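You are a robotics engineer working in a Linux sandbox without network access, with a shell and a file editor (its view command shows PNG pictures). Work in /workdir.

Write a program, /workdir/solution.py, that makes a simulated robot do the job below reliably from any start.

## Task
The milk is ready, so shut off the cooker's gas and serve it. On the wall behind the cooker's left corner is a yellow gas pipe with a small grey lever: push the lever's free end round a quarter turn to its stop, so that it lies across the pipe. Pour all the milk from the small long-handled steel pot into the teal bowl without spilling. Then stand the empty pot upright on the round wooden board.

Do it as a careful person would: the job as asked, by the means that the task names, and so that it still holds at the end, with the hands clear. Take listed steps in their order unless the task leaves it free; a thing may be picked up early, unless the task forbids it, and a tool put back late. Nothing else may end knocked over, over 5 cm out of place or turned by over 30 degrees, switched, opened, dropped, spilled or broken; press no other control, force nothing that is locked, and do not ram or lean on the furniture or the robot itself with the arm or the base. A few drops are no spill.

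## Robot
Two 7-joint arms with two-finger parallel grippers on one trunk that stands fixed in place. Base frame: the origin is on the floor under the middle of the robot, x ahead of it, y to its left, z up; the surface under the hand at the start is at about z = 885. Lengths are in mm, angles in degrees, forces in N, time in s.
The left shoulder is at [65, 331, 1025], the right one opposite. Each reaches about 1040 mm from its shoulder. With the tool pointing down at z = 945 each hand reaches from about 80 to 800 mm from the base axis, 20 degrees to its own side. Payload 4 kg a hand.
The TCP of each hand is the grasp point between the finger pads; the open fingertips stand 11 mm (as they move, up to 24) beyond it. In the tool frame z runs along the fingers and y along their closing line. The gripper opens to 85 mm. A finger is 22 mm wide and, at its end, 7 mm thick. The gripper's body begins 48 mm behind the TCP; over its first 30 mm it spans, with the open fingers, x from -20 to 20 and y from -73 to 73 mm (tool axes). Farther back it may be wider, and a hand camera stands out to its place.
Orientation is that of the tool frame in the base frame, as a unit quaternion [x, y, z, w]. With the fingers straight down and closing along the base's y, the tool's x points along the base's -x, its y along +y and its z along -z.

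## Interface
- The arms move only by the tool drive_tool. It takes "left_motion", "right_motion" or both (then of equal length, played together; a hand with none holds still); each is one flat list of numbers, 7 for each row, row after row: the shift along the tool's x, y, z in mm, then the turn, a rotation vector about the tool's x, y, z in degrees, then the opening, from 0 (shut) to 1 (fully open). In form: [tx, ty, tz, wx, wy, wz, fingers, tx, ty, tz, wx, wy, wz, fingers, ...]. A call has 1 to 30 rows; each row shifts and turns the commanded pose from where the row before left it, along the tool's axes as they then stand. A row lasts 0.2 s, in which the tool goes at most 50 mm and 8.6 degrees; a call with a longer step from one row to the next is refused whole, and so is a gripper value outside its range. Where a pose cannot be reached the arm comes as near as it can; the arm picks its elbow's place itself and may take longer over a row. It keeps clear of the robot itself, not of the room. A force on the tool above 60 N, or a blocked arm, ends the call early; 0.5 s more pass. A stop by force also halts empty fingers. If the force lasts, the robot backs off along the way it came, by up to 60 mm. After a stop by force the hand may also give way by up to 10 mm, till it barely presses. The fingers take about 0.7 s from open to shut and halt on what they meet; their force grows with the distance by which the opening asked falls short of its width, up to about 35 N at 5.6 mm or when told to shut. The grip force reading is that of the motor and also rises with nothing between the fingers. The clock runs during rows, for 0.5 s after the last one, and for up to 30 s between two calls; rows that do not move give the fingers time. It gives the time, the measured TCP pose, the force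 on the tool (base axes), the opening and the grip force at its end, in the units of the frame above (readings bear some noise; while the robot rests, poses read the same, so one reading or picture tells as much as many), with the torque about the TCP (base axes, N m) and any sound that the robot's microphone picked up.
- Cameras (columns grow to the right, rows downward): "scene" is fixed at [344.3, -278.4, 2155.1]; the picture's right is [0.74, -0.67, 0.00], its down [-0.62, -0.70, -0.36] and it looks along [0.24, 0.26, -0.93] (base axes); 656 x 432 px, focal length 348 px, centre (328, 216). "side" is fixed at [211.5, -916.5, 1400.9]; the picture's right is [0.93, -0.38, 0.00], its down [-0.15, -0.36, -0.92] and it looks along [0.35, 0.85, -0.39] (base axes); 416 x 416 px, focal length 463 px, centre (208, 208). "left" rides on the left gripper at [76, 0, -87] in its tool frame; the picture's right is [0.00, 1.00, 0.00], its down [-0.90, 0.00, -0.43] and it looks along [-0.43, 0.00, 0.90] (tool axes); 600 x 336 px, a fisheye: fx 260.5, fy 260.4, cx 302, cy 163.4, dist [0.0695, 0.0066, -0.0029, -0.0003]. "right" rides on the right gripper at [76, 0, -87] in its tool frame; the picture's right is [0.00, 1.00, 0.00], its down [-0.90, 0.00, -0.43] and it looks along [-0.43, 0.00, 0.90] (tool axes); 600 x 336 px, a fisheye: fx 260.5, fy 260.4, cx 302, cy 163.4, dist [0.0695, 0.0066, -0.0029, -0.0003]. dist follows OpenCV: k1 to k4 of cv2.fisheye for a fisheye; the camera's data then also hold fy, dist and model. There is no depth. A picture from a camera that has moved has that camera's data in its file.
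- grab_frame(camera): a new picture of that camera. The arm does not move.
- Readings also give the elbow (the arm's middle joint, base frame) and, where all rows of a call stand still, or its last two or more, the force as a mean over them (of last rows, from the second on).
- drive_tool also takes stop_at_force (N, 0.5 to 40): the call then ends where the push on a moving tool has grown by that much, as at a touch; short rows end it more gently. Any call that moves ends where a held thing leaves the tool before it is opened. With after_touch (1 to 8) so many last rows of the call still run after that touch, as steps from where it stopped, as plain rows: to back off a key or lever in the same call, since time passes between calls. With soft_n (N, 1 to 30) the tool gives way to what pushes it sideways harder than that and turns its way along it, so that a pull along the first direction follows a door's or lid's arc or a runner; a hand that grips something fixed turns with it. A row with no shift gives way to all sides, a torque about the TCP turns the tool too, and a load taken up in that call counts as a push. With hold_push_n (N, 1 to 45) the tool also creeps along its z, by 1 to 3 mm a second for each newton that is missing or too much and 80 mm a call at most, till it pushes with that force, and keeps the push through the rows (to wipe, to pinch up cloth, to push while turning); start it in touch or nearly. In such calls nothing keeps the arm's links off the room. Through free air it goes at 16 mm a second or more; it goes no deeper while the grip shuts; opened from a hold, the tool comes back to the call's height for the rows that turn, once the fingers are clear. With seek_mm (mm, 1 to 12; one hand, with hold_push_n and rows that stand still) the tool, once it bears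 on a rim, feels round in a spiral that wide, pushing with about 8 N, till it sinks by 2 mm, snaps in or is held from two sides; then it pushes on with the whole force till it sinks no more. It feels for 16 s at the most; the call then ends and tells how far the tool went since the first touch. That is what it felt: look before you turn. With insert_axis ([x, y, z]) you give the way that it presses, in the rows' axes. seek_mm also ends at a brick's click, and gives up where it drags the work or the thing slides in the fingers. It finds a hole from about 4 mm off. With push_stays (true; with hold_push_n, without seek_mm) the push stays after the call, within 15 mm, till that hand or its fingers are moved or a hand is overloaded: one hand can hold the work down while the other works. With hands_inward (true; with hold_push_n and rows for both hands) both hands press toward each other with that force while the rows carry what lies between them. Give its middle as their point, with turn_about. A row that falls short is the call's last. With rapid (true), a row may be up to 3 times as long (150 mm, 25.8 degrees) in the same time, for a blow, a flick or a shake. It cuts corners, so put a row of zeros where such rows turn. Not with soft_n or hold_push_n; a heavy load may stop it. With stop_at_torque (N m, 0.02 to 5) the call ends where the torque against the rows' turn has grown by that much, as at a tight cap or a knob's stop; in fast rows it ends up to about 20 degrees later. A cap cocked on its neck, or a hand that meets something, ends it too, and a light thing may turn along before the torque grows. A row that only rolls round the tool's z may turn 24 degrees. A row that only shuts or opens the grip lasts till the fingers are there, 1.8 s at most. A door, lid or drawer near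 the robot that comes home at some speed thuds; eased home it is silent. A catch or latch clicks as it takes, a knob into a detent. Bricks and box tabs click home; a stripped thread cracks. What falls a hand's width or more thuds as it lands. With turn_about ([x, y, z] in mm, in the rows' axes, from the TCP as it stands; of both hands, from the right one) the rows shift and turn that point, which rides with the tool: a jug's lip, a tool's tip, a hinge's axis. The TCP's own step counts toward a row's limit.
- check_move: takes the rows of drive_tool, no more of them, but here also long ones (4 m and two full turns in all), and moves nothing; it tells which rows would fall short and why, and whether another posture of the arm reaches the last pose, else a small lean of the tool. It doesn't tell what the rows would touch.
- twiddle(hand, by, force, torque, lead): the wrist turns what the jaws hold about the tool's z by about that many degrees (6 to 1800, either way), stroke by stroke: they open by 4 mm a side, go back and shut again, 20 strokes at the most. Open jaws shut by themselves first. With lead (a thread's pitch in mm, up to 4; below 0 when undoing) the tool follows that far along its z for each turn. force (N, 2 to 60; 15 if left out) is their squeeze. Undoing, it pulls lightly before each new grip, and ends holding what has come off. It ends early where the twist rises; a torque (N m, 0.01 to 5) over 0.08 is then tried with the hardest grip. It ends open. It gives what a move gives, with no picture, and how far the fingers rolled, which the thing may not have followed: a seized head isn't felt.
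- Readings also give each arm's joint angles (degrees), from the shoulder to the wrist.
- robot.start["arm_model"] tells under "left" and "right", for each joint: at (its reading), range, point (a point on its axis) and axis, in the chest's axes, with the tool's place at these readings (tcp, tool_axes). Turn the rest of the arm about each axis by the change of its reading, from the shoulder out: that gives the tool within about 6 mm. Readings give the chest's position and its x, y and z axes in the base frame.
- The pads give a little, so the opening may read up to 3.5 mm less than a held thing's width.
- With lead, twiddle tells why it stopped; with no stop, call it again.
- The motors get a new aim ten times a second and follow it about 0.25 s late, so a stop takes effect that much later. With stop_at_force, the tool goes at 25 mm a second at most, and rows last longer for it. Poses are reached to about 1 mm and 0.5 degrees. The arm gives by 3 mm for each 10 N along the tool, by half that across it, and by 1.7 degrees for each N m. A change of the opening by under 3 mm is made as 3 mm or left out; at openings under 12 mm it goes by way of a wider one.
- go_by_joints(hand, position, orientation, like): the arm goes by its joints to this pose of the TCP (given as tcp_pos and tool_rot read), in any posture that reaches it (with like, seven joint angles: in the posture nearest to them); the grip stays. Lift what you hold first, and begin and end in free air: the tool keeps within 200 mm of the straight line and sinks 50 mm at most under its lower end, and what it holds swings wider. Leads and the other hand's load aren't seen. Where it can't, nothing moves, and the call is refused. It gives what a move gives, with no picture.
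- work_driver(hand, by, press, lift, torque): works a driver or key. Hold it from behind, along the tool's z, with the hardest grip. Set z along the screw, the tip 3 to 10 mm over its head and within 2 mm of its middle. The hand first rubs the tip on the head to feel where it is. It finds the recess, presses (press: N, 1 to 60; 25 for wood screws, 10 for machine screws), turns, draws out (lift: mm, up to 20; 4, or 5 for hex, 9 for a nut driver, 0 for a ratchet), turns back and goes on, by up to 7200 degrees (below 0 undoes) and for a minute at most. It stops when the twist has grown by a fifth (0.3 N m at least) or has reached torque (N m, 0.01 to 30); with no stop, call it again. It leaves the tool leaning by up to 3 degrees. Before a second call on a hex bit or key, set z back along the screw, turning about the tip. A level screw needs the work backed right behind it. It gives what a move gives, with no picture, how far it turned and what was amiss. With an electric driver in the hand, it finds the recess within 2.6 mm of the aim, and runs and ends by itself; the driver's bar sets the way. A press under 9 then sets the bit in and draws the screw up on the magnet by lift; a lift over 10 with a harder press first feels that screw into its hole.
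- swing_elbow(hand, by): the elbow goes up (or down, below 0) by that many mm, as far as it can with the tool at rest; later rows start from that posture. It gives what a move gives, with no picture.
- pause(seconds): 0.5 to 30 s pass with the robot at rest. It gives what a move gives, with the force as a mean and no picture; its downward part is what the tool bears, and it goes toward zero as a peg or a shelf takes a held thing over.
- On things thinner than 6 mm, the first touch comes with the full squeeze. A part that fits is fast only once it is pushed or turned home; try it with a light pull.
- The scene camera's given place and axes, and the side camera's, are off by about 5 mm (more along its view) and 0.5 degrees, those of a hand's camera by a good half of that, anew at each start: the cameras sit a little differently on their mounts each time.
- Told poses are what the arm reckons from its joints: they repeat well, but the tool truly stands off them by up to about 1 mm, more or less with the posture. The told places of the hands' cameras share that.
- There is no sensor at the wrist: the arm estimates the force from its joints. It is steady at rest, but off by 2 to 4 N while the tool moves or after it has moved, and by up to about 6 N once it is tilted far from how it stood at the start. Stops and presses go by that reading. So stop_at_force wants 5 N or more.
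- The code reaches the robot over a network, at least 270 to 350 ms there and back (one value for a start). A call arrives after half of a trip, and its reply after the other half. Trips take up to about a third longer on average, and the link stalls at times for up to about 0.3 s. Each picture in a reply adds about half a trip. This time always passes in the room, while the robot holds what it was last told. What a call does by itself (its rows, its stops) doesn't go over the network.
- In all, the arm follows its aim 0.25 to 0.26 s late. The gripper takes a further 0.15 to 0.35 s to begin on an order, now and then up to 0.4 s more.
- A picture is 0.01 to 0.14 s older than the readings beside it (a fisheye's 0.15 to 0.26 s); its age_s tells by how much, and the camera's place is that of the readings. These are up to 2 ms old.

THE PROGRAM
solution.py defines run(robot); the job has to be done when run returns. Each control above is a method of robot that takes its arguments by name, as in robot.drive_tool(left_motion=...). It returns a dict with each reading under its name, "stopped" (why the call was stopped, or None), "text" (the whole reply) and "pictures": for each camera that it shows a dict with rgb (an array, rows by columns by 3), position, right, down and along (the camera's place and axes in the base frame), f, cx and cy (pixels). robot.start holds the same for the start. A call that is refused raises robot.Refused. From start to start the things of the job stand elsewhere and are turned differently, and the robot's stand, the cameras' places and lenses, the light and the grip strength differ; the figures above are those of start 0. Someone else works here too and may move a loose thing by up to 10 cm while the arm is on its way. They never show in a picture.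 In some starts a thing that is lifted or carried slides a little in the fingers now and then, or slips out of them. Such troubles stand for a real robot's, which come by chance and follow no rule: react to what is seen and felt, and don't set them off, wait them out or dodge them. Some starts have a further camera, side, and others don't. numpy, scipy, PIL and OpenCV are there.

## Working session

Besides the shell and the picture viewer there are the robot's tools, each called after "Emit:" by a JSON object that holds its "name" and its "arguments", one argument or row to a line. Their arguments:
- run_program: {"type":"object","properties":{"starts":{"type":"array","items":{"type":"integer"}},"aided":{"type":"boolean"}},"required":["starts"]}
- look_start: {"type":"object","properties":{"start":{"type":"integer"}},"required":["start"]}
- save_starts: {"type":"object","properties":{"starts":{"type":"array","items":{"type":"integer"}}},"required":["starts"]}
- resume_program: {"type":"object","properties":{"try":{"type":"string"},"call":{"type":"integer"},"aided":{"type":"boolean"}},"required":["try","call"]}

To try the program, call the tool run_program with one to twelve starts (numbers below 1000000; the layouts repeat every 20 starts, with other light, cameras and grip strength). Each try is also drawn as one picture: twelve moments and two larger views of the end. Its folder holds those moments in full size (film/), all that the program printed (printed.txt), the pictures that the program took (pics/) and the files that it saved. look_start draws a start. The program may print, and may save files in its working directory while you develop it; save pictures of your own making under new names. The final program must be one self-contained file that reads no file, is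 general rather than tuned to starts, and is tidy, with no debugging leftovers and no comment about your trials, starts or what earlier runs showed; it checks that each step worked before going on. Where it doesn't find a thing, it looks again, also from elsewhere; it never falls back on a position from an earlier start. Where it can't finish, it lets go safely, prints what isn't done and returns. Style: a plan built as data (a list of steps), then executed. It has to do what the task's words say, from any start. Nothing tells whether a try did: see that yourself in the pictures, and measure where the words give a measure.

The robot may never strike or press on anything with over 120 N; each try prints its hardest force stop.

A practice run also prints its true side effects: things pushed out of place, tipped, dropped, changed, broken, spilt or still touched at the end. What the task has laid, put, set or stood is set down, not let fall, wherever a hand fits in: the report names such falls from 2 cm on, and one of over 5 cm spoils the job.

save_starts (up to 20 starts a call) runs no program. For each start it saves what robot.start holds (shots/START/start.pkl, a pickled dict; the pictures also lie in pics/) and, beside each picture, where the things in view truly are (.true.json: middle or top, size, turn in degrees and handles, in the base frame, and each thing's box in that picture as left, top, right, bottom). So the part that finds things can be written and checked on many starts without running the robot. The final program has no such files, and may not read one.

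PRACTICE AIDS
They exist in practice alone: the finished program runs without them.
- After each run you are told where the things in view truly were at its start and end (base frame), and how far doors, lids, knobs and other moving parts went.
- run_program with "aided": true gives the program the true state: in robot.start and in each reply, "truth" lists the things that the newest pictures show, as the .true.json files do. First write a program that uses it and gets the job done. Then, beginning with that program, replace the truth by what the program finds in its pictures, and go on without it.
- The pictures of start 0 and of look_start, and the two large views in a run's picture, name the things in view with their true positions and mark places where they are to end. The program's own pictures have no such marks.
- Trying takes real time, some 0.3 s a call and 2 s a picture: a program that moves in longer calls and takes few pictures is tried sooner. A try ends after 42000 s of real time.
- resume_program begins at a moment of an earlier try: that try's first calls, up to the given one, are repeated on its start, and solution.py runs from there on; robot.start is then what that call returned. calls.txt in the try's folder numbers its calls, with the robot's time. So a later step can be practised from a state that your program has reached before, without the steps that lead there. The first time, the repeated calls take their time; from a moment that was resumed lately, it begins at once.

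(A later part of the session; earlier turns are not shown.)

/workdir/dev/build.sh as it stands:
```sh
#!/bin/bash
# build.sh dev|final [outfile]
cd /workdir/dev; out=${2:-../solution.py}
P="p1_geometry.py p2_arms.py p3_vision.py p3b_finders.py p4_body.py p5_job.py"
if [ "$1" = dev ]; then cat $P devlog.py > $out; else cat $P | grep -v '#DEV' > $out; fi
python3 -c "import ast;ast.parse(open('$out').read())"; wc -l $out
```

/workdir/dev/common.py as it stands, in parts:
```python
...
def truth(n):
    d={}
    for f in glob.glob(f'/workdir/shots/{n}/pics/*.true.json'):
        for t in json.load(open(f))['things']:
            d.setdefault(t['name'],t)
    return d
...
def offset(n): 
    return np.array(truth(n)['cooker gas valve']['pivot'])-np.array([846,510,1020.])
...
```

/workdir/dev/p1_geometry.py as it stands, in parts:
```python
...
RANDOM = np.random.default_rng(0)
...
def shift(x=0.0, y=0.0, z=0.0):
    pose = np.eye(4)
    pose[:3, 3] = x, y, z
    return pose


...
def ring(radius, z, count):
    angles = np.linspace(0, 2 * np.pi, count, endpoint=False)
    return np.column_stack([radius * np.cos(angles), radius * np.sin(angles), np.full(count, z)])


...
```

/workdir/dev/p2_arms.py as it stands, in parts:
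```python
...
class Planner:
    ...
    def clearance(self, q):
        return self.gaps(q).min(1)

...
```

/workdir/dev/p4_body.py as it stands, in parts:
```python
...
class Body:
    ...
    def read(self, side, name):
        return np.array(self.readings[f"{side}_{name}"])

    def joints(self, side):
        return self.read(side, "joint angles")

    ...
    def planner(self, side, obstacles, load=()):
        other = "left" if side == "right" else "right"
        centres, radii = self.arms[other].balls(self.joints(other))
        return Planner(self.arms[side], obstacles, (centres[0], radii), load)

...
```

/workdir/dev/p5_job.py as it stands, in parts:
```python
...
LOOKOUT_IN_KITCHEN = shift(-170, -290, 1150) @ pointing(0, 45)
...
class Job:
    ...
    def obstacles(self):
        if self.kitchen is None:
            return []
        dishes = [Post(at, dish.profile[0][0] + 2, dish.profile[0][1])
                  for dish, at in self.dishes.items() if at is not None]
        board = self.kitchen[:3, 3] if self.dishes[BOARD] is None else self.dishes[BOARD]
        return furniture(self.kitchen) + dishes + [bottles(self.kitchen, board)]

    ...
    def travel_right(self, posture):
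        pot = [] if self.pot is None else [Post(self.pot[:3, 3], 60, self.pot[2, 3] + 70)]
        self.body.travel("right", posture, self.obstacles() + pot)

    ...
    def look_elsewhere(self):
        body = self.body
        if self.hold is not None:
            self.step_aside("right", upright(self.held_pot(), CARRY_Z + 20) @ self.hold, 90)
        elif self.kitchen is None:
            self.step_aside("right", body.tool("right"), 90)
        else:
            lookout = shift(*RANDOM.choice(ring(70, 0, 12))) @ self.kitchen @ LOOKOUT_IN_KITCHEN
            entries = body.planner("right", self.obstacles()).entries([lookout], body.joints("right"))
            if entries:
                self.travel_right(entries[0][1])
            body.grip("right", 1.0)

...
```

```bash
cd /workdir; cat dev/p3_vision.py dev/p3b_finders.py
```

```text
# ---------------------------------------------------------------- seeing

class View:
    """A picture together with the camera that took it."""

    def __init__(self, picture, correction=np.eye(4)):
        self.rgb = np.asarray(picture["rgb"], np.float32)
        self.position = place(correction, picture["position"])
        self.axes = np.array([picture["right"], picture["down"], picture["along"]]) @ correction[:3, :3].T
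        self.focus = np.array([picture["f"], picture.get("fy", picture["f"])])
        self.centre = np.array([picture["cx"], picture["cy"]])
        self.bend = picture["dist"] if picture.get("model") == "fisheye" else None
        self.fields = {}

    def project(self, points):
        local = (points - self.position) @ self.axes.T
        if self.bend is None:
            return self.centre + self.focus * local[..., :2] / np.maximum(local[..., 2:], 1)
        aside = np.linalg.norm(local[..., :2], axis=-1, keepdims=True) + 1e-9
        angle = np.minimum(np.arctan2(aside, local[..., 2:]), 2)
        return self.centre + self.focus * local[..., :2] / aside * angle * np.polyval([*self.bend[::-1], 1], angle ** 2)

    def pixel_size(self, point):
        return np.linalg.norm(point - self.position) / self.focus[0]

    def line_field(self, blur, pale):
        """How clearly, and along which doubled angle, a line or edge runs at each pixel."""
        if (blur, pale) not in self.fields:
            shade = cv2.GaussianBlur(np.log(self.rgb + 25), (0, 0), 0.6)
            dx, dy = (cv2.Sobel(shade, -1, *order) / 8 for order in ((1, 0), (0, 1)))
            field = np.dstack([(dy * dy - dx * dx).mean(2), (-2 * dx * dy).mean(2)])
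            field /= np.linalg.norm(field, axis=2, keepdims=True) + 0.04 ** 2
            if pale:
                grey = self.rgb.mean(2)
                field[ndimage.binary_dilation(grey < 0.18 * np.percentile(grey, 80), iterations=2)] = 0
            self.fields[blur, pale] = cv2.GaussianBlur(field, (0, 0), blur)
        return self.fields[blur, pale]

    def on_lines(self, poses, lines, blur, pale=False):
        """For each pose, how well the model's strokes lie on lines of the picture (0 to 1).

        For a pale thing, the edges of black things such as grates and fingers don't count."""
        first, second = (self.project(place(poses, lines[:, end])) for end in (0, 1))
        along, found = second - first, sample(self.line_field(blur, pale), (first + second) / 2)
        x, y = along[..., 0], along[..., 1]
        agreement = (found[..., 0] * (x * x - y * y) + found[..., 1] * 2 * x * y) / (x * x + y * y + 1e-9)
        return np.nan_to_num(agreement).mean(-1)

    def in_colour(self, poses, hull, colour, reach):
        """For each pose, the share of the model's outline that bounds a patch of its colour."""
        pixels, outward = self.project(place(poses, hull)), ring(1, 0, 36)[:, :2]
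        outline = np.take_along_axis(pixels, (pixels @ outward.T).argmax(1)[..., None], 1)
        if (colour, reach) not in self.fields:
            self.fields[colour, reach] = cv2.GaussianBlur(colour(self.rgb), (0, 0), reach * 0.7)
        inside, outside = (sample(self.fields[colour, reach], outline + side * reach * outward) for side in (-1, 1))
        return (2 * np.nan_to_num(inside - outside) - 0.6).clip(0, 1).mean(-1)


def sample(image, pixels):
    pixels = np.clip(pixels, -9, 9999).astype(np.float32)
    return cv2.remap(image, pixels, None, cv2.INTER_LINEAR, borderValue=(np.nan,) * 4)


def strokes(*paths, step=5.0):
    """Short pieces of the lines that join the points of each path."""
    pieces = []
    for path in paths:
        for a, b in zip(path, path[1:]):
            points = np.linspace(a, b, int(np.ceil(np.linalg.norm(np.subtract(b, a)) / step)) + 1)
            pieces += zip(points, points[1:])
    return np.array(pieces)


def circle(radius, z, count=90):
    points = ring(radius, z, count)
    return [*points, points[0]]


def mirrored(model, *axes):
    for axis in axes:
        model = np.concatenate([model, model * (1 - 2 * axis)])
    return model


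def nudges(amounts):
    """Poses from rows of three shifts and three turns."""
    poses = np.tile(np.eye(4), (len(amounts), 1, 1))
    poses[:, :3, 3], poses[:, :3, :3] = amounts[:, :3], Rotation.from_rotvec(amounts[:, 3:], degrees=True).as_matrix()
    return poses


def refine(score, guess, spread, count=150, rounds=6):
    """The pose near a guess that scores best, and its score, by sampling ever closer round the best samples."""
    random, amounts = np.random.default_rng(0), np.zeros((1, 6))
    fresh = random.normal(size=(3 * count, 6)) * spread
    for _ in range(rounds):
        amounts = np.vstack([amounts[:3], fresh])
        scores = score(guess @ nudges(amounts))
        amounts = amounts[np.argsort(-scores)[:count // 10]]
        scatter = random.normal(size=(count, len(amounts))) @ (amounts - amounts.mean(0))
        fresh = amounts[:8].mean(0) + scatter * (1.5 / len(amounts)) ** 0.5
    return guess @ nudges(amounts[:1])[0], scores.max()


def sweep(score, frame, x=0, y=0, z=0, heading=0):
    """The pose that scores best on a grid in a frame."""
    x, y, z, heading = (axis.ravel() for axis in np.meshgrid(x, y, z, heading))
    poses = frame @ nudges(np.column_stack([x, y, z, 0 * x, 0 * x, heading]))
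    return poses[np.concatenate([score(poses[k:k + 2000]) for k in range(0, len(poses), 2000)]).argmax()]


# ---------------------------------------------------------------- finding the things

def teal(rgb):
    return np.clip((rgb[..., 1:].min(-1) - rgb[..., 0]) / (rgb.sum(-1) + 30) / 0.12, 0, 1)


def wood(rgb):
    """Warmth on a log scale, so that its steps do not depend on the light; strong yellow does not count."""
    red, blue = rgb[..., 0], rgb[..., 2]
    return np.log2(np.maximum(np.where(blue > 0.35 * red, red - blue, 0), 5) + 20)


def yellow(rgb):
    return np.clip(((rgb[..., 1] - rgb[..., 2]) / (rgb[..., 0] + 15) - 0.25) / 0.2, 0, 1)


PAD_LINES = mirrored(np.vstack([
    strokes(*[[(11, y, -26.3), (11, y, 7.8)] for y in (44.5, 49.7)], step=3.5),
    strokes(*[[(11, 45.5, z), (11, 48.7, z)] for z in (-26.3, 7.8)], step=0.9),
    strokes([(11, 41.6, 7.8), (-7.6, 41.6, 7.8), (-7.6, 41.6, -26.3)])]), Y)
GRATE_LINES = mirrored(strokes(
    [(6, 20, 888), (224, 20, 888), (224, 250, 888), (6, 250, 888), (6, 20, 888)],
    [(6, 135, 910), (70, 135, 910)], [(160, 135, 910), (224, 135, 910)],
    [(115, 20, 910), (115, 90, 910)], [(115, 180, 910), (115, 250, 910)], step=18), X, Y)
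POT_LINES = np.vstack([strokes(circle(50.7, POT_HEIGHT)), mirrored(strokes(
    *[[(48, y, HANDLE_Z), (78, y, HANDLE_Z)] for y in (22, 27.6)],
    *[[(x, 0, HANDLE_Z), (x, 20, HANDLE_Z)] for x in (80.2, 85.8)]), X, Y)])
LEVER_LINES = mirrored(strokes(
    *[[(x, 0, LEVER_LENGTH), (x, LEVER_WIDTH / 2, LEVER_LENGTH), (x, LEVER_WIDTH / 2, -6), (x, 0, -6)]
      for x in (LEVER_X - 3, LEVER_X + 3.5)], step=3), Y)
PIPE_HULL = np.vstack([ring(8, z, 36) + 11 * X for z in (-128, 51)])

Dish = namedtuple("Dish", "name profile colour least_score")
BOWL = Dish("bowl", ((BOWL_RADIUS, BOWL_TOP), (66, 925), (55, 903), (38, COUNTER_Z)), teal, 0.28)
BOARD = Dish("board", ((BOARD_RADIUS, BOARD_TOP), (BOARD_RADIUS, COUNTER_Z)), wood, 0.55)


def find_camera_mount(view, tool):
    """Where a hand's camera truly sits in the tool's frame, judged by the open finger pads that it sees."""
    pads, _ = refine(lambda poses: view.on_lines(poses, PAD_LINES, 2.5), tool, [3, 3, 4, 0, 0, 0], 300, 10)
    pads, score = refine(lambda poses: view.on_lines(poses, PAD_LINES, 1.0), pads, [1, 1, 1, 0, 0, 0], 300, 10)
    NOTE('SCORE mount', round(score, 2))  #DEV
    return place(np.linalg.inv(pads if score > 0.45 else tool), view.position)


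def find_kitchen(view, near=None, height_doubt=0.0):
    """The kitchen's frame from the cooker's grates, or None."""
    size = view.pixel_size(np.array([600, 0, GRATE_Z]))
    if near is None:
        near = sweep(lambda poses: view.on_lines(poses, GRATE_LINES[::3], 10 / size), np.eye(4),
                     x=np.arange(350, 900, 14), y=np.arange(-400, 450, 14), heading=np.arange(-16, 17, 4))
    for blur, spread in (7 / size, [9, 9, height_doubt, 0, 0, 1.5]), (1.3, [2, 2, height_doubt / 2, 0, 0, 0.4]):
        near, score = refine(lambda poses: view.on_lines(poses, GRATE_LINES, blur), near, spread)
    NOTE('SCORE kitchen', round(score, 2))  #DEV
    return near if score > 0.3 else None


def find_lever(view, valve):
    """The lever's angle, or None."""
    angles = np.arange(-10, 101, 0.5)
    scores = view.on_lines(valve @ nudges(np.outer(angles, [0, 0, 0, 1, 0, 0])), LEVER_LINES, 1.5)
    NOTE('SCORE lever', round(scores.max(), 2))  #DEV
    return angles[scores.argmax()] if scores.max() > 0.15 else None


def find_valve(view, near):
    """The valve's frame from its pipe and lever, or None."""
    span = np.arange(-80, 81, 4)
    near = sweep(lambda poses: view.in_colour(poses, PIPE_HULL, yellow, 4), near, y=span, z=span)
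    near, _ = refine(lambda poses: view.in_colour(poses, PIPE_HULL, yellow, 3), near, [4, 3, 4, 0, 0, 0])
    angle = find_lever(view, near)
    if angle is None:
        return None
    lever = place(turn(X, angle), LEVER_LINES)
    near, score = refine(lambda poses: view.in_colour(poses, PIPE_HULL, yellow, 1.5) + view.on_lines(poses, lever, 1.5),
                         near, [2, 1.5, 2, 0, 0, 0])
    NOTE('SCORE valve', round(score, 2))  #DEV
    return near if score > 0.7 else None


def find_dish(dish, hand, scene, kitchen, expected):
    """The floor point under the bowl or board, or None. Where little shows, that has to fit the expected place."""
    hull = np.vstack([ring(radius, z, 72) for radius, z in dish.profile])

    def roughly(poses):
        return hand.in_colour(poses, hull[::3], dish.colour, 6) + scene.in_colour(poses, hull[::3], dish.colour, 3)

    def closer(view, guess):
        return refine(lambda poses: view.in_colour(poses, hull, dish.colour, 2.5), guess, [4, 4, 0, 0, 0, 0], 100, 5)

    near = sweep(roughly, kitchen, x=np.arange(-290, 250, 8), y=np.arange(-900, -250, 8))
    (by_hand, hand_score), (by_scene, scene_score) = closer(hand, near), closer(scene, near)
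    NOTE('SCORE', dish.name, round(hand_score + scene_score, 2))  #DEV
    if hand_score + scene_score > dish.least_score:
        return (by_hand if hand_score > 0.2 else by_scene)[:3, 3]
    if expected is not None and closer(hand, shift(*expected))[1] > 0.12:
        return expected
    return None


def shows_milk(view, bowl):
    """Whether milk covers the bowl's floor; None if the floor is hidden or seen from too low."""
    deep_teal = (teal(view.rgb) > 0.9).astype(np.float32)
    floor, wall = (sample(deep_teal, view.project(bowl + ring(radius, z, 36))[None])
                   for radius, z in ((20, COUNTER_Z + 18), (BOWL_RADIUS - 6, BOWL_TOP - 3)))
    sight = view.position - bowl - COUNTER_Z * Z
    NOTE('SCORE milk', floor.mean().round(2), np.nan_to_num(wall).mean().round(2))  #DEV
    if np.hypot(*sight[:2]) > sight[2]:
        return None
    if floor.mean() > 0.8:
        return False
    return True if floor.mean() < 0.2 and np.nan_to_num(wall).mean() > 0.7 else None


def find_pot(views, near, reach):
    """The pose of the pot, standing or leaning within reach of a place at about its height, and its score."""
    rim, lines = near @ shift(z=POT_HEIGHT), POT_LINES - POT_HEIGHT * Z

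    def score(poses, tolerance, every=1):
        blurs = [max(1.3, tolerance / view.pixel_size(rim[:3, 3])) for view in views]
        return np.mean([view.on_lines(poses, lines[::every], blur, pale=True) for view, blur in zip(views, blurs)], 0)

    def facing(poses):
        """A rim seen edge-on would fit any straight line."""
        sight = np.array([view.position - poses[:, :3, 3] for view in views])
        return np.clip(4 * (sight * poses[:, :3, 2]).sum(-1) / np.linalg.norm(sight, axis=-1) - 1.4, 0, 1).min(0)

    def standing(guess):
        guess, _ = refine(lambda poses: score(poses, 2), guess, [3, 3, 0, 0, 0, 4])
        return refine(lambda poses: score(poses, 0), guess, [1, 1, 0, 0, 0, 1.5])

    def leaning(guess):
        for tolerance, spread in (4, [6, 6, 10, 10, 10, 8]), (2, [2, 2, 4, 5, 5, 3]), (0, [1, 1, 2, 2, 2, 1.5]):
            guess, fit = refine(lambda poses: score(poses, tolerance) * facing(poses), guess, spread, 200, 8)
        return guess, (fit - 0.08) * (abs(guess[2, 3] - rim[2, 3]) < 35)

    thirds = np.array_split(np.arange(-reach, reach + 1, 6), 3)
    guesses = [sweep(lambda poses: score(poses, 3, every=2), rim, x=x, y=y, heading=np.arange(-90, 90, 9))
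               for x in thirds for y in thirds]
    found = sorted(map(standing, [rim, *guesses]), key=lambda option: -option[1])
    if found[0][1] < 0.34:
        found += [leaning(guess) for guess, _ in found[:6]]
    pot, fit = max(found, key=lambda option: option[1])
    return pot @ shift(z=-POT_HEIGHT), fit


def find_hold(view, tool, last):
    """How the pot lies in the fingers now, as the tool's pose in the pot's frame, or None.

    Its wall stays between the pads, so from the last hold it can only sink, run along its rim and turn."""
    def score(holds, blur):
        change = apart(holds, last) + np.linalg.norm(twist_between(last, holds) * [1, 0.3, 1], axis=-1)
        return view.on_lines(tool @ np.linalg.inv(holds), POT_LINES, blur) - 0.0015 * change

    runs = np.array([shift(z=sunk) @ turn(Z, along) for sunk in range(-12, 25, 3) for along in range(-12, 13, 3)])
    holds = (runs[:, None] @ last @ [turn(Y, turned) for turned in range(-24, 25, 3)]).reshape(-1, 4, 4)
    hold, fit = max((refine(lambda holds: score(holds, 2), guess, [1.5, 1.5, 1.5, 2, 2, 2], 150, 7)
                     for guess in [last, *holds[np.argsort(-score(holds, 4))[:3]]]), key=lambda option: option[1])
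    NOTE('SCORE hold', round(fit, 2))  #DEV
    return hold if fit > 0.25 else None
```

```bash
cd /workdir; cat dev/p4_body.py dev/devlog.py; cat dev/mock.py
```

```text
# ---------------------------------------------------------------- the robot

class Body:
    """Moves the robot, takes its pictures and keeps its latest readings."""

    def __init__(self, robot):
        self.robot, self.readings = robot, robot.start
        self.arms = {side: Arm(robot.start, side) for side in ("left", "right")}
        self.opening = {side: 1.0 for side in self.arms}
        self.mounts = {side: find_camera_mount(View(robot.start["pictures"][side]), self.tool(side))
                       for side in self.arms}
        self.scene_correction = np.eye(4)

    def call(self, control, **arguments):
        """Use one of the robot's controls; tells why it was stopped, if it was."""
        try:
            self.readings = {**self.readings, **getattr(self.robot, control)(**arguments)}
        except self.robot.Refused as refusal:
            raise Trouble(f"{control} was refused: {refusal}") from None
        return self.readings["stopped"]

    def read(self, side, name):
        return np.array(self.readings[f"{side}_{name}"])

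    def joints(self, side):
        return self.read(side, "joint angles")

    def tool(self, side):
        pose = shift(*self.read(side, "tcp_pos"))
        pose[:3, :3] = Rotation.from_quat(self.read(side, "tool_rot")).as_matrix()
        return pose

    def look(self, camera):
        self.call("grab_frame", camera=camera)
        picture = self.readings["pictures"][camera]
        if camera == "scene":
            return View(picture, self.scene_correction)
        return View(picture, shift(*(place(self.tool(camera), self.mounts[camera]) - picture["position"])))

    def planner(self, side, obstacles, load=()):
        other = "left" if side == "right" else "right"
        centres, radii = self.arms[other].balls(self.joints(other))
        return Planner(self.arms[side], obstacles, (centres[0], radii), load)

    def travel(self, side, posture, obstacles):
        """Take the empty hand to a posture through the joints, planning anew where the arm strays from the way."""
        planner = self.planner(side, obstacles)
        for _ in range(5):
            for corner in planner.route(self.joints(side), posture):
                pose = planner.arm.chain(corner)[2][0]
                if self.call("go_by_joints", hand=side, position=pose[:3, 3].tolist(), like=corner.tolist(),
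                             orientation=Rotation.from_matrix(pose[:3, :3]).as_quat().tolist()):
                    raise Trouble(f"the {side} arm was stopped on its way")
                LOG(self, side, f'leg c{planner.clearance(corner)[0]:.0f}/{planner.clearance(self.joints(side))[0]:.0f}', corner)  #DEV
                if np.abs(self.joints(side) - corner).max() > 12:
                    break
            else:
                self.call("pause", seconds=0.5)
                return
        raise Trouble(f"the {side} arm does not keep to its way")

    def drive(self, side, poses, start=None, **options):
        """Pass through the poses, one a row; tells why the move was stopped, if it was.

        The rows count from the arm's last aim: where the hand lags behind that, give it as the start."""
        poses = [self.tool(side) if start is None else start, *poses]
        rows = [[*place(np.linalg.inv(a), b[:3, 3]), *twist_between(a, b), self.opening[side]]
                for a, b in zip(poses, poses[1:])]
        stopped = self.call("drive_tool", **{f"{side}_motion": np.ravel(rows).tolist()}, **options)
        LOG(self, side, f'drive{len(rows)}', poses[-1])  #DEV
        return stopped

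    def follow(self, side, poses):
        """Pass through the poses in free air."""
        if self.drive(side, poses):
            raise Trouble(f"the {side} arm was stopped: {self.readings['stopped']}")
        if apart(self.tool(side), poses[-1]) > 12:
            raise Trouble(f"the {side} arm fell short")

    def glide(self, side, goal, step=18.0, swing=4.0):
        """Go straight to a pose, starting and ending gently."""
        start = self.tool(side)
        count = steps_between(start, goal, step, swing) + 1
        calls = -(-count // 30)
        shares = (1 - np.cos(np.linspace(0, np.pi, -(-count // calls) + 1)[1:])) / 2
        for call in range(calls):
            self.follow(side, [blend(start, goal, (call + share) / calls) for share in shares])

    def feel(self, side, goal, force, step):
        """Creep toward a nearby pose; true if a touch ended the move."""
        start = self.tool(side)
        count = min(30, steps_between(start, goal, step, 1.0))
        return bool(self.drive(side, [blend(start, goal, k / count) for k in range(1, count + 1)], stop_at_force=force))

    def press(self, side, direction, force):
        """Push along a direction with a steady force for five seconds."""
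        tool = self.tool(side)
        self.drive(side, [tool] * 25, hold_push_n=force, insert_axis=(direction @ tool[:3, :3]).tolist())

    def back_off(self, side, goal):
        """Leave a push for a nearby pose; the first moves may only take up what the arm has given."""
        for _ in range(5):
            self.drive(side, [blend(self.tool(side), goal, k / 4) for k in (1, 2, 3, 4)])
            if apart(self.tool(side), goal) < 3:
                return
        raise Trouble(f"the {side} hand does not come free")

    def grip(self, side, opening):
        self.opening[side] = opening
        self.drive(side, [self.tool(side)] * 3)




_F = open('log.txt', 'w'); _T = {}; _DATA = []
np.set_printoptions(suppress=True, linewidth=200, precision=1)
def NOTE(*a, truth=None):
    t = ''
    if truth and _T:
        t = [v for k, v in _T.items() if truth in k]
        t = 'TRUE ' + str({k: t[0][k] for k in ('centre', 'pivot', 'now', 'tilt', 'yaw') if k in t[0]}) if t else ''
    print(*a, t, file=_F, flush=True)
def LOG(body, side, what, target=None):
    r = body.readings
    extra = [l for l in r['text'].split('\n') if l and not l.startswith(('time_s', 'left_', 'right_', 'chest ')) and 'joints allow' not in l]
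    d = f"dq{np.abs(body.joints(side) - target).max():.0f}" if target.ndim == 1 else f"dp{(body.tool(side) - target)[:3, 3].round(1)}"
    NOTE(f"  {r['time_s']:.0f} {side[0]} {what} p{body.read(side,'tcp_pos').round()} q{body.joints(side).round().astype(int)} {d} F{body.read(side,'contact_force')} w{r[side+'_grip_width']}", *extra)
_look = Body.look
def _devlook(self, camera):
    v = _look(self, camera)
    _T.update({t['name']: t for t in self.readings.get('truth') or []})
    _DATA.append(dict(cam=camera, time=self.readings['time_s'], rgb=v.rgb.astype(np.uint8), view={k: getattr(v, k) for k in ('position', 'axes', 'focus', 'centre', 'bend')}, truth=dict(_T), tool={s: self.tool(s) for s in self.arms}))
    NOTE('  look', camera, len(_DATA) - 1)
    return v
Body.look = _devlook
_run = run
def run(robot):
    import pickle
    try:
        _run(robot)
    finally:
        pickle.dump(_DATA, open('looks.pkl', 'wb'))

def _away(job):
    try: job.body.travel('right', np.array(job.body.robot.start['right_joint angles']), job.obstacles() + [Post(job.pot[:3, 3], 90, 990)]); job.body.call('pause', seconds=15)
    except Trouble as t: print('epilogue', t)
PLAN.append(Step('epilogue', [_away], [[]]))
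import sys,os,time,io,contextlib
os.environ['OMP_NUM_THREADS']='1'; os.environ['OPENBLAS_NUM_THREADS']='1'
from common import *
import common
src=''.join(open('/workdir/dev/'+f).read() for f in 'p1_geometry.py p2_arms.py p3_vision.py p3b_finders.py p4_body.py p5_job.py'.split())
def one(n,move=None,verbose=False):
    G={}; exec(src,G); g=type('g',(),G); T=truth(n); s=load(n); log=[]
    G['NOTE']=lambda *a,**k: log.append(' '.join(map(str,a))); G['LOG']=lambda *a: None
    np.set_printoptions(suppress=True,precision=1,linewidth=200)
    K=g.shift(570,95,0)@g.shift(*offset(n)); st=dict(lever=0.,pot=g.shift(*T['small pot']['centre'][:2],915),hold=None,t=0,legs=0,minc={'left':999,'right':999})
    dish={'bowl':np.array([*T['bowl']['centre'][:2],0.]),'board':np.array([*T['round serving board']['centre'][:2],0.])}
    if move: move(dish,st,g,K)
    class R:
        class Refused(Exception): pass
        start=s
        def __init__(r): r.arms={k:g.Arm(s,k) for k in ('left','right')}; r.q={k:np.array(s[k+'_joint angles']) for k in r.arms}; r.w={k:85 for k in r.arms}
        def tool(r,k): return r.arms[k].chain(r.q[k])[2][0]
        def out(r):
            o={'stopped':None,'pictures':{'left':s['pictures']['left'],'right':s['pictures']['right'],'scene':s['pictures']['scene']}}
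            for k in r.arms:
                t=r.tool(k); o.update({k+'_joint angles':r.q[k],k+'_tcp_pos':t[:3,3],k+'_tool_rot':g.Rotation.from_matrix(t[:3,:3]).as_quat(),k+'_grip_width':r.w[k]})
            return o
        def clear(r,k):
            o='left' if k=='right' else 'right'; c,rad=r.arms[o].balls(r.q[o]); v=g.Planner(r.arms[k],g.furniture(K),(c[0],rad)).gaps(r.q[k])[0]
            if st['legs']>1: st['minc'][k]=min(st['minc'][k],v[:-3].min())
            if verbose and v[:-3].min()<15: log.append(f'TIGHT {k} {v[:-3].min():.0f} ball {v[:-3].argmin()} q{r.q[k].round()} at {(r.arms[k].balls(r.q[k])[0][0][v[:-3].argmin()]-K[:3,3]).round()}')
        def grab_frame(r,camera): return r.out()
        def pause(r,seconds): return r.out()
        def go_by_joints(r,hand,position,orientation,like):
            for q in g.joint_line(r.q[hand],np.array(like),4): r.q[hand]=q; r.clear(hand)
            st['legs']+=1; return r.out()
        def drive_tool(r,left_motion=None,right_motion=None,stop_at_force=None,**kw):
            k='left' if left_motion else 'right'; rows=np.reshape(left_motion or right_motion,(-1,7)); t=r.tool(k); stopped=None
            if len(rows)>30 or np.linalg.norm(rows[:,:3],axis=1).max()>50 or np.linalg.norm(rows[:,3:6],axis=1).max()>8.6: raise r.Refused(f'rows {len(rows)} {np.linalg.norm(rows[:,:3],axis=1).max()} {np.linalg.norm(rows[:,3:6],axis=1).max()}')
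            for row in rows:
                t=t@g.nudges(row[None,:6])[0]; r.q[k]=r.arms[k].solve(t,r.q[k][None],8)[0][0]; r.clear(k); st['t']+=0.2
                if k=='right':
                    if row[6]==0 and st['hold'] is None and r.w[k]>1: st['hold']=np.linalg.inv(st['pot'])@r.tool(k); r.w[k]=6
                    if row[6]>0: st['hold']=None; r.w[k]=85*row[6]
                    if st['hold'] is not None:
                        st['pot']=r.tool(k)@np.linalg.inv(st['hold'])
                        if stop_at_force and st['pot'][2,3]<(906 if st['pot'][1,3]<K[1,3]-278 else 915): stopped='touch'; break
                        if 'slip' in st and st['pot'][2,3]>950 and g.tilt_of(st['pot'])<8 and np.linalg.norm((st['pot'][:3,3]-dish['bowl'])[:2])>140:
                            st['slip']-=1
                            if st['slip']<0:
                                del st['slip']; rng=st['rng']; p=st['pot'][:3,3]+rng.normal(size=3)*15; on=p[1]>K[1,3]-278; a=rng.uniform(0,6.28)
                                lean=rng.uniform(0,25)*on; z=915-lean*0.6 if on else 906 if np.linalg.norm((p-dish['board'])[:2])<70 else 890
                                st['pot']=g.shift(*p[:2],z)@g.turn([np.cos(a),np.sin(a),0],lean)@g.turn(g.Z,g.heading_of(st['pot'])+rng.uniform(-50,50))
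                                print(n,'slip',(st['pot']-K)[:3,3].round(),round(lean),g.heading_of(st['pot']).round()); st['hold']=None; r.w[k]=0; stopped='left'; break
                elif row[6]==0 and t[2,3]<1050 and t[0,3]>K[0,3]+230: st['lever']=90.
                if k=='right' and st['hold'] is not None and st.get('later'): st.pop('later')(dish,st,g,K)
            return {**r.out(),'stopped':stopped}
    def sm(*a):
        st['milk']=st.get('milk',0)+1; return True if st['milk']>3 else None
    def fh(v,t,last):
        st['looks']=st.get('looks',0)+1
        if st['looks'] in st.get('slides',{}):
            a=st['slides'][st['looks']]; f=lambda h: g.shift(z=-a*0.8)@h@g.turn(g.Y,a)@g.turn(g.X,a*0.3)@g.turn(g.Z,-a*0.3)
            st['hold']=f(st['hold']); return f(last)
        return last
    G.update(find_camera_mount=lambda v,t:np.array([76,0,-87.]),find_kitchen=lambda *a,**k:K,find_valve=lambda v,near:near,find_lever=lambda *a:st['lever'],
        find_dish=lambda d,*a:dish[d.name],shows_milk=sm,find_pot=lambda v,near,reach:(st['pot']@g.turn(g.Z,180*(abs(g.heading_of(np.linalg.inv(near)@st['pot']))>90)),np.float64(.5)),find_hold=fh)
    t0=time.time(); buf=io.StringIO()
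    with contextlib.redirect_stdout(buf): G['run'](R())
    gr=[l for l in log if l.startswith('grasp')]; best=min(gr,key=lambda l:float(l.split()[3])) if gr else ''
    ea=[(min(float(x) for x in l[9:-1].split()),sum(x!='inf' for x in l[9:-1].split())) for l in log if l.startswith('easiest')]; best=best[:22]
    print(n,f"{time.time()-t0:.0f}s legs {st['legs']} clear L{st['minc']['left']:.0f} R{st['minc']['right']:.0f}",best,ea,'|'.join(l.replace('  trouble: the ','')[:34] for l in buf.getvalue().split('\n') if l and not l.startswith('done')),flush=True)
    if verbose: print('\n'.join(log))
def moved(n):
    rng=np.random.default_rng(n+int(os.environ.get('SEED',0)))
    def later(dish,st,g,K):
        name=os.environ.get('WHAT','bowl'); other='board' if name=='bowl' else 'bowl'
        for _ in range(999):
            a=rng.uniform(0,6.283); d=rng.uniform(60,100)*np.array([np.cos(a),np.sin(a),0]); p=dish[name]+d; k=p-K[:3,3]
            if -215<k[0]<110 and -640<k[1]<-360 and np.linalg.norm(p-dish[other])>160:
                dish[name]=p; print(n,'moved',name,d.round()); return
    if os.environ.get('WHAT')=='slide': return one(n,lambda dish,st,g,K: st.update(slides={2:-8,3:-8}))
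    one(n,lambda dish,st,g,K: st.update(slip=rng.integers(0,35),rng=rng) if os.environ.get('WHAT')=='slip' else st.update(later=later))
if __name__=='__main__':
    from multiprocessing import Pool
    Pool(2).map(moved if len(sys.argv)>2 else one,eval(sys.argv[1]),1)
```

```bash
cd /workdir/dev; cat common.py; python3 - <<'E'
from common import *
import numpy as np
for n in range(20):
    T=truth(n); K=np.array([570,95,0])+np.r_[offset(n)][:3] if len(offset(n))==3 else np.array([570,95,0])+np.r_[offset(n),0]
    print(n,K.round(),(np.array(T['bowl']['centre'])-K).round(),(np.array(T['round serving board']['centre'])-K).round())
E
```

```text
import pickle, json, glob, numpy as np, cv2
def load(n):
    return pickle.load(open(f'/workdir/shots/{n}/start.pkl','rb'))
def truth(n):
    d={}
    for f in glob.glob(f'/workdir/shots/{n}/pics/*.true.json'):
        for t in json.load(open(f))['things']:
            d.setdefault(t['name'],t)
    return d
def save(name,rgb):
    cv2.imwrite('/workdir/out/'+name,cv2.cvtColor(np.ascontiguousarray(rgb),cv2.COLOR_RGB2BGR))
def grid(ims,cols):
    h=max(i.shape[0] for i in ims); w=max(i.shape[1] for i in ims)
    rows=(len(ims)+cols-1)//cols
    G=np.zeros((rows*h,cols*w,3),np.uint8)
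    for k,i in enumerate(ims):
        G[k//cols*h:k//cols*h+i.shape[0],k%cols*w:k%cols*w+i.shape[1]]=i
    return G
def up(im,s): return cv2.resize(im,None,fx=s,fy=s,interpolation=cv2.INTER_CUBIC)
def label(im,t):
    im=np.ascontiguousarray(im).copy(); cv2.putText(im,str(t),(4,16),0,0.55,(255,255,0),2); return im
def cam_axes(p): return np.array([p['right'],p['down'],p['along']],float)
def project(p,P):
    P=np.atleast_2d(np.asarray(P,float)); c=(P-np.asarray(p['position']))@cam_axes(p).T
    if p.get('model')=='fisheye':
        r=np.hypot(c[:,0],c[:,1]); th=np.arctan2(r,c[:,2]); k=p['dist']; t2=th*th
        d=th*(1+t2*(k[0]+t2*(k[1]+t2*(k[2]+t2*k[3])))); s=d/np.maximum(r,1e-9)
        uv=np.c_[p['cx']+p['f']*c[:,0]*s,p['cy']+p['fy']*c[:,1]*s]; uv[th>1.45]=np.nan; return uv
    z=np.where(c[:,2]>1,c[:,2],np.nan)
    return np.c_[p['cx']+p['f']*c[:,0]/z,p['cy']+p['f']*c[:,1]/z]
def rays(p,uv):
    uv=np.atleast_2d(np.asarray(uv,float)); x=(uv[:,0]-p['cx'])/p['f']; y=(uv[:,1]-p['cy'])/p.get('fy',p['f'])
    if p.get('model')=='fisheye':
        d=np.hypot(x,y); th=d.copy(); k=p['dist']
        for _ in range(12):
            t2=th*th; th=d/(1+t2*(k[0]+t2*(k[1]+t2*(k[2]+t2*k[3]))))
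        s=np.sin(th)/np.maximum(d,1e-9); c=np.c_[x*s,y*s,np.cos(th)]
    else: c=np.c_[x,y,np.ones(len(x))]
    r=c@cam_axes(p); return r/np.linalg.norm(r,axis=1,keepdims=True)
def hit(p,uv,val,ax=2):
    r=rays(p,uv); o=np.asarray(p['position']); return o+r*((val-o[ax])/r[:,ax])[:,None]
def tri(obs):
    A=np.zeros((3,3));b=np.zeros(3)
    for o,r in obs:
        M=np.eye(3)-np.outer(r,r);A+=M;b+=M@o
    X=np.linalg.solve(A,b)
    return X,[round(float(np.linalg.norm(np.cross(X-o,r))),1) for o,r in obs]
def offset(n): 
    return np.array(truth(n)['cooker gas valve']['pivot'])-np.array([846,510,1020.])
def ortho(p,x0,x1,y0,y1,z,res=1.0):
    xs=np.arange(x1,x0,-res); ys=np.arange(y1,y0,-res)
    X,Y=np.meshgrid(xs,ys,indexing='ij')
    uv=np.nan_to_num(project(p,np.c_[X.ravel(),Y.ravel(),np.full(X.size,z)]),nan=-9).reshape(*X.shape,2).astype(np.float32)
    return cv2.remap(p['rgb'],uv[...,0],uv[...,1],cv2.INTER_CUBIC)
def loadpic(path):
    p=json.load(open(path.replace('.png','.json'))); p={k:(np.array(v) if isinstance(v,list) else v) for k,v in p.items()}
    p['rgb']=cv2.cvtColor(cv2.imread(path),cv2.COLOR_BGR2RGB); return p
def data(run): return pickle.load(open(glob.glob(f'/workdir/runs/{run}*/data.pkl')[0],'rb'))
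0 [570.  95.   0.] [-172. -477.  922.] [  51. -427.  898.]
1 [570.  45.   0.] [-201. -413.  922.] [ -10. -405.  898.]
2 [620.  45.   0.] [-144. -546.  922.] [  81. -421.  898.]
3 [620.  45.   0.] [-243. -375.  922.] [ -62. -472.  898.]
4 [520.  45.   0.] [-138. -527.  922.] [  95. -364.  898.]
5 [620.  45.   0.] [-242. -375.  922.] [ -55. -460.  898.]
6 [620.  45.   0.] [-199. -478.  922.] [  -4. -537.  898.]
7 [520.  95.   0.] [-179. -471.  922.] [  88. -482.  898.]
8 [670.  -5.   0.] [-224. -430.  922.] [ -45. -426.  898.]
9 [670.  -5.   0.] [-147. -487.  922.] [  47. -439.  898.]
10 [570.  45.   0.] [-206. -428.  922.] [ 129. -359.  898.]
11 [570.  45.   0.] [-109. -420.  922.] [ 101. -367.  898.]
12 [570.  45.   0.] [-234. -383.  922.] [ -41. -416.  898.]
13 [520.  45.   0.] [-246. -375.  922.] [ -58. -439.  898.]
14 [570.  95.   0.] [-220. -395.  922.] [   9. -480.  898.]
15 [620.  45.   0.] [-211. -436.  922.] [   2. -350.  898.]
16 [ 720. -155.    0.] [-207. -428.  922.] [  87. -405.  898.]
17 [620. 145.   0.] [-159. -559.  922.] [  76. -359.  898.]
18 [520.  45.   0.] [-206. -466.  922.] [ 106. -366.  898.]
19 [520.  45.   0.] [-210. -451.  922.] [ -24. -405.  898.]
```

```bash
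cd /workdir/dev; python3 - <<'E'
s=open('p5_job.py').read()
old='''            lookout = shift(*RANDOM.choice(ring(70, 0, 12))) @ self.kitchen @ LOOKOUT_IN_KITCHEN
            entries = body.planner("right", self.obstacles()).entries([lookout], body.joints("right"))
            if entries:
                self.travel_right(entries[0][1])
'''
new='''            planner, lookout = body.planner("right", self.obstacles()), self.kitchen @ LOOKOUT_IN_KITCHEN
            entries = [entry for offset in RANDOM.permutation(ring(70, 0, 12))[:3]
                       for entry in planner.entries([shift(*offset) @ lookout], body.joints("right"))]
            roomy = [entry for entry in entries if planner.clearance(entry[1])[0] > 30]
            if roomy:
                self.travel_right(min(roomy, key=lambda entry: entry[0])[1])
'''
assert old in s
open('p5_job.py','w').write(s.replace(old,new))
E
time python3 mock.py 'range(20)' 2>&1 | cut -c1-200
```

```text
1 40s legs 27 clear L27 R67 grasp -65 55.0 4760.0  [(1774.0, 5), (1321.0, 4), (1641.0, 14), (1220.0, 14)] milk is not to be seen in the bowl
0 41s legs 25 clear L27 R40 grasp -65 55.0 4802.0  [(1776.0, 3), (1322.0, 3), (1658.0, 13), (1222.0, 12)] milk is not to be seen in the bowl
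2 45s legs 25 clear L27 R49 grasp -65 55.0 4812.0  [(1756.0, 3), (1298.0, 3), (1676.0, 10), (1214.0, 11)] milk is not to be seen in the bowl
3 45s legs 27 clear L27 R28 grasp -65 40.0 5697.0  [(1709.0, 2), (1225.0, 2), (1818.0, 5), (1323.0, 11)] milk is not to be seen in the bowl
5 43s legs 28 clear L27 R67 grasp -65 55.0 4958.0  [(1784.0, 4), (1317.0, 4), (1756.0, 10), (1318.0, 11)] milk is not to be seen in the bowl
4 44s legs 21 clear L27 R29 grasp -65 55.0 4991.0  [(1890.0, 2), (1448.0, 2), (1658.0, 12), (1225.0, 13)] milk is not to be seen in the bowl
7 43s legs 23 clear L27 R28 grasp -65 40.0 5299.0  [(1596.0, 4), (1135.0, 4), (1712.0, 7), (1277.0, 9)] milk is not to be seen in the bowl
6 45s legs 24 clear L27 R44 grasp -65 55.0 4972.0  [(1703.0, 5), (1239.0, 5), (1781.0, 8), (1320.0, 8)] milk is not to be seen in the bowl
8 39s legs 25 clear L27 R65 grasp -65 55.0 4643.0  [(1695.0, 7), (1221.0, 7), (1671.0, 13), (1246.0, 13)] milk is not to be seen in the bowl
9 39s legs 20 clear L27 R52 grasp 65 40.0 4522.0 [ [(1492.0, 8), (1025.0, 8), (2167.0, 9), (1627.0, 6)] milk is not to be seen in the bowl
11 37s legs 24 clear L27 R58 grasp 65 40.0 4597.0 [ [(1648.0, 5), (1172.0, 5), (1721.0, 5), (1278.0, 9)] milk is not to be seen in the bowl
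10 39s legs 30 clear L27 R67 grasp -65 55.0 4778.0  [(1778.0, 4), (1323.0, 4), (1687.0, 11), (1244.0, 11)] milk is not to be seen in the bowl
12 44s legs 24 clear L27 R59 grasp -65 55.0 4737.0  [(1729.0, 7), (1222.0, 7), (1653.0, 15), (1224.0, 16)] milk is not to be seen in the bowl
13 44s legs 20 clear L27 R52 grasp -65 55.0 5228.0  [(1833.0, 6), (1366.0, 6), (1771.0, 13), (1278.0, 15)] milk is not to be seen in the bowl
14 43s legs 24 clear L27 R64 grasp -65 55.0 5034.0  [(1892.0, 2), (1423.0, 2), (1719.0, 10), (1268.0, 10)] milk is not to be seen in the bowl
15 43s legs 27 clear L27 R67 grasp -65 55.0 4687.0  [(1729.0, 5), (1266.0, 5), (1679.0, 13), (1246.0, 13)] milk is not to be seen in the bowl
17 32s legs 19 clear L27 R28 grasp -65 40.0 5561.0  [(1662.0, 3), (1208.0, 3), (1815.0, 8), (1336.0, 8)] milk is not to be seen in the bowl
16 43s legs 23 clear L20 R58 grasp 65 40.0 4216.0 [ [(1455.0, 8), (989.0, 8), (1704.0, 8), (1256.0, 8)] milk is not to be seen in the bowl
18 45s legs 20 clear L27 R37 grasp -65 55.0 4953.0  [(1767.0, 6), (1211.0, 6), (1688.0, 12), (1230.0, 13)] milk is not to be seen in the bowl
19 45s legs 19 clear L27 R37 grasp -65 55.0 5088.0  [(1817.0, 5), (1239.0, 5), (1655.0, 15), (1231.0, 16)] milk is not to be seen in the bowl
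real	7m6.329s
user	13m3.792s
sys	0m45.374s
```

```bash
cd /workdir/dev; ./build.sh dev; ls ../runs | tail -5
```

```text
1263 ../solution.py
034_start79
034_start83
034_start86
034_start87
034_start97
```

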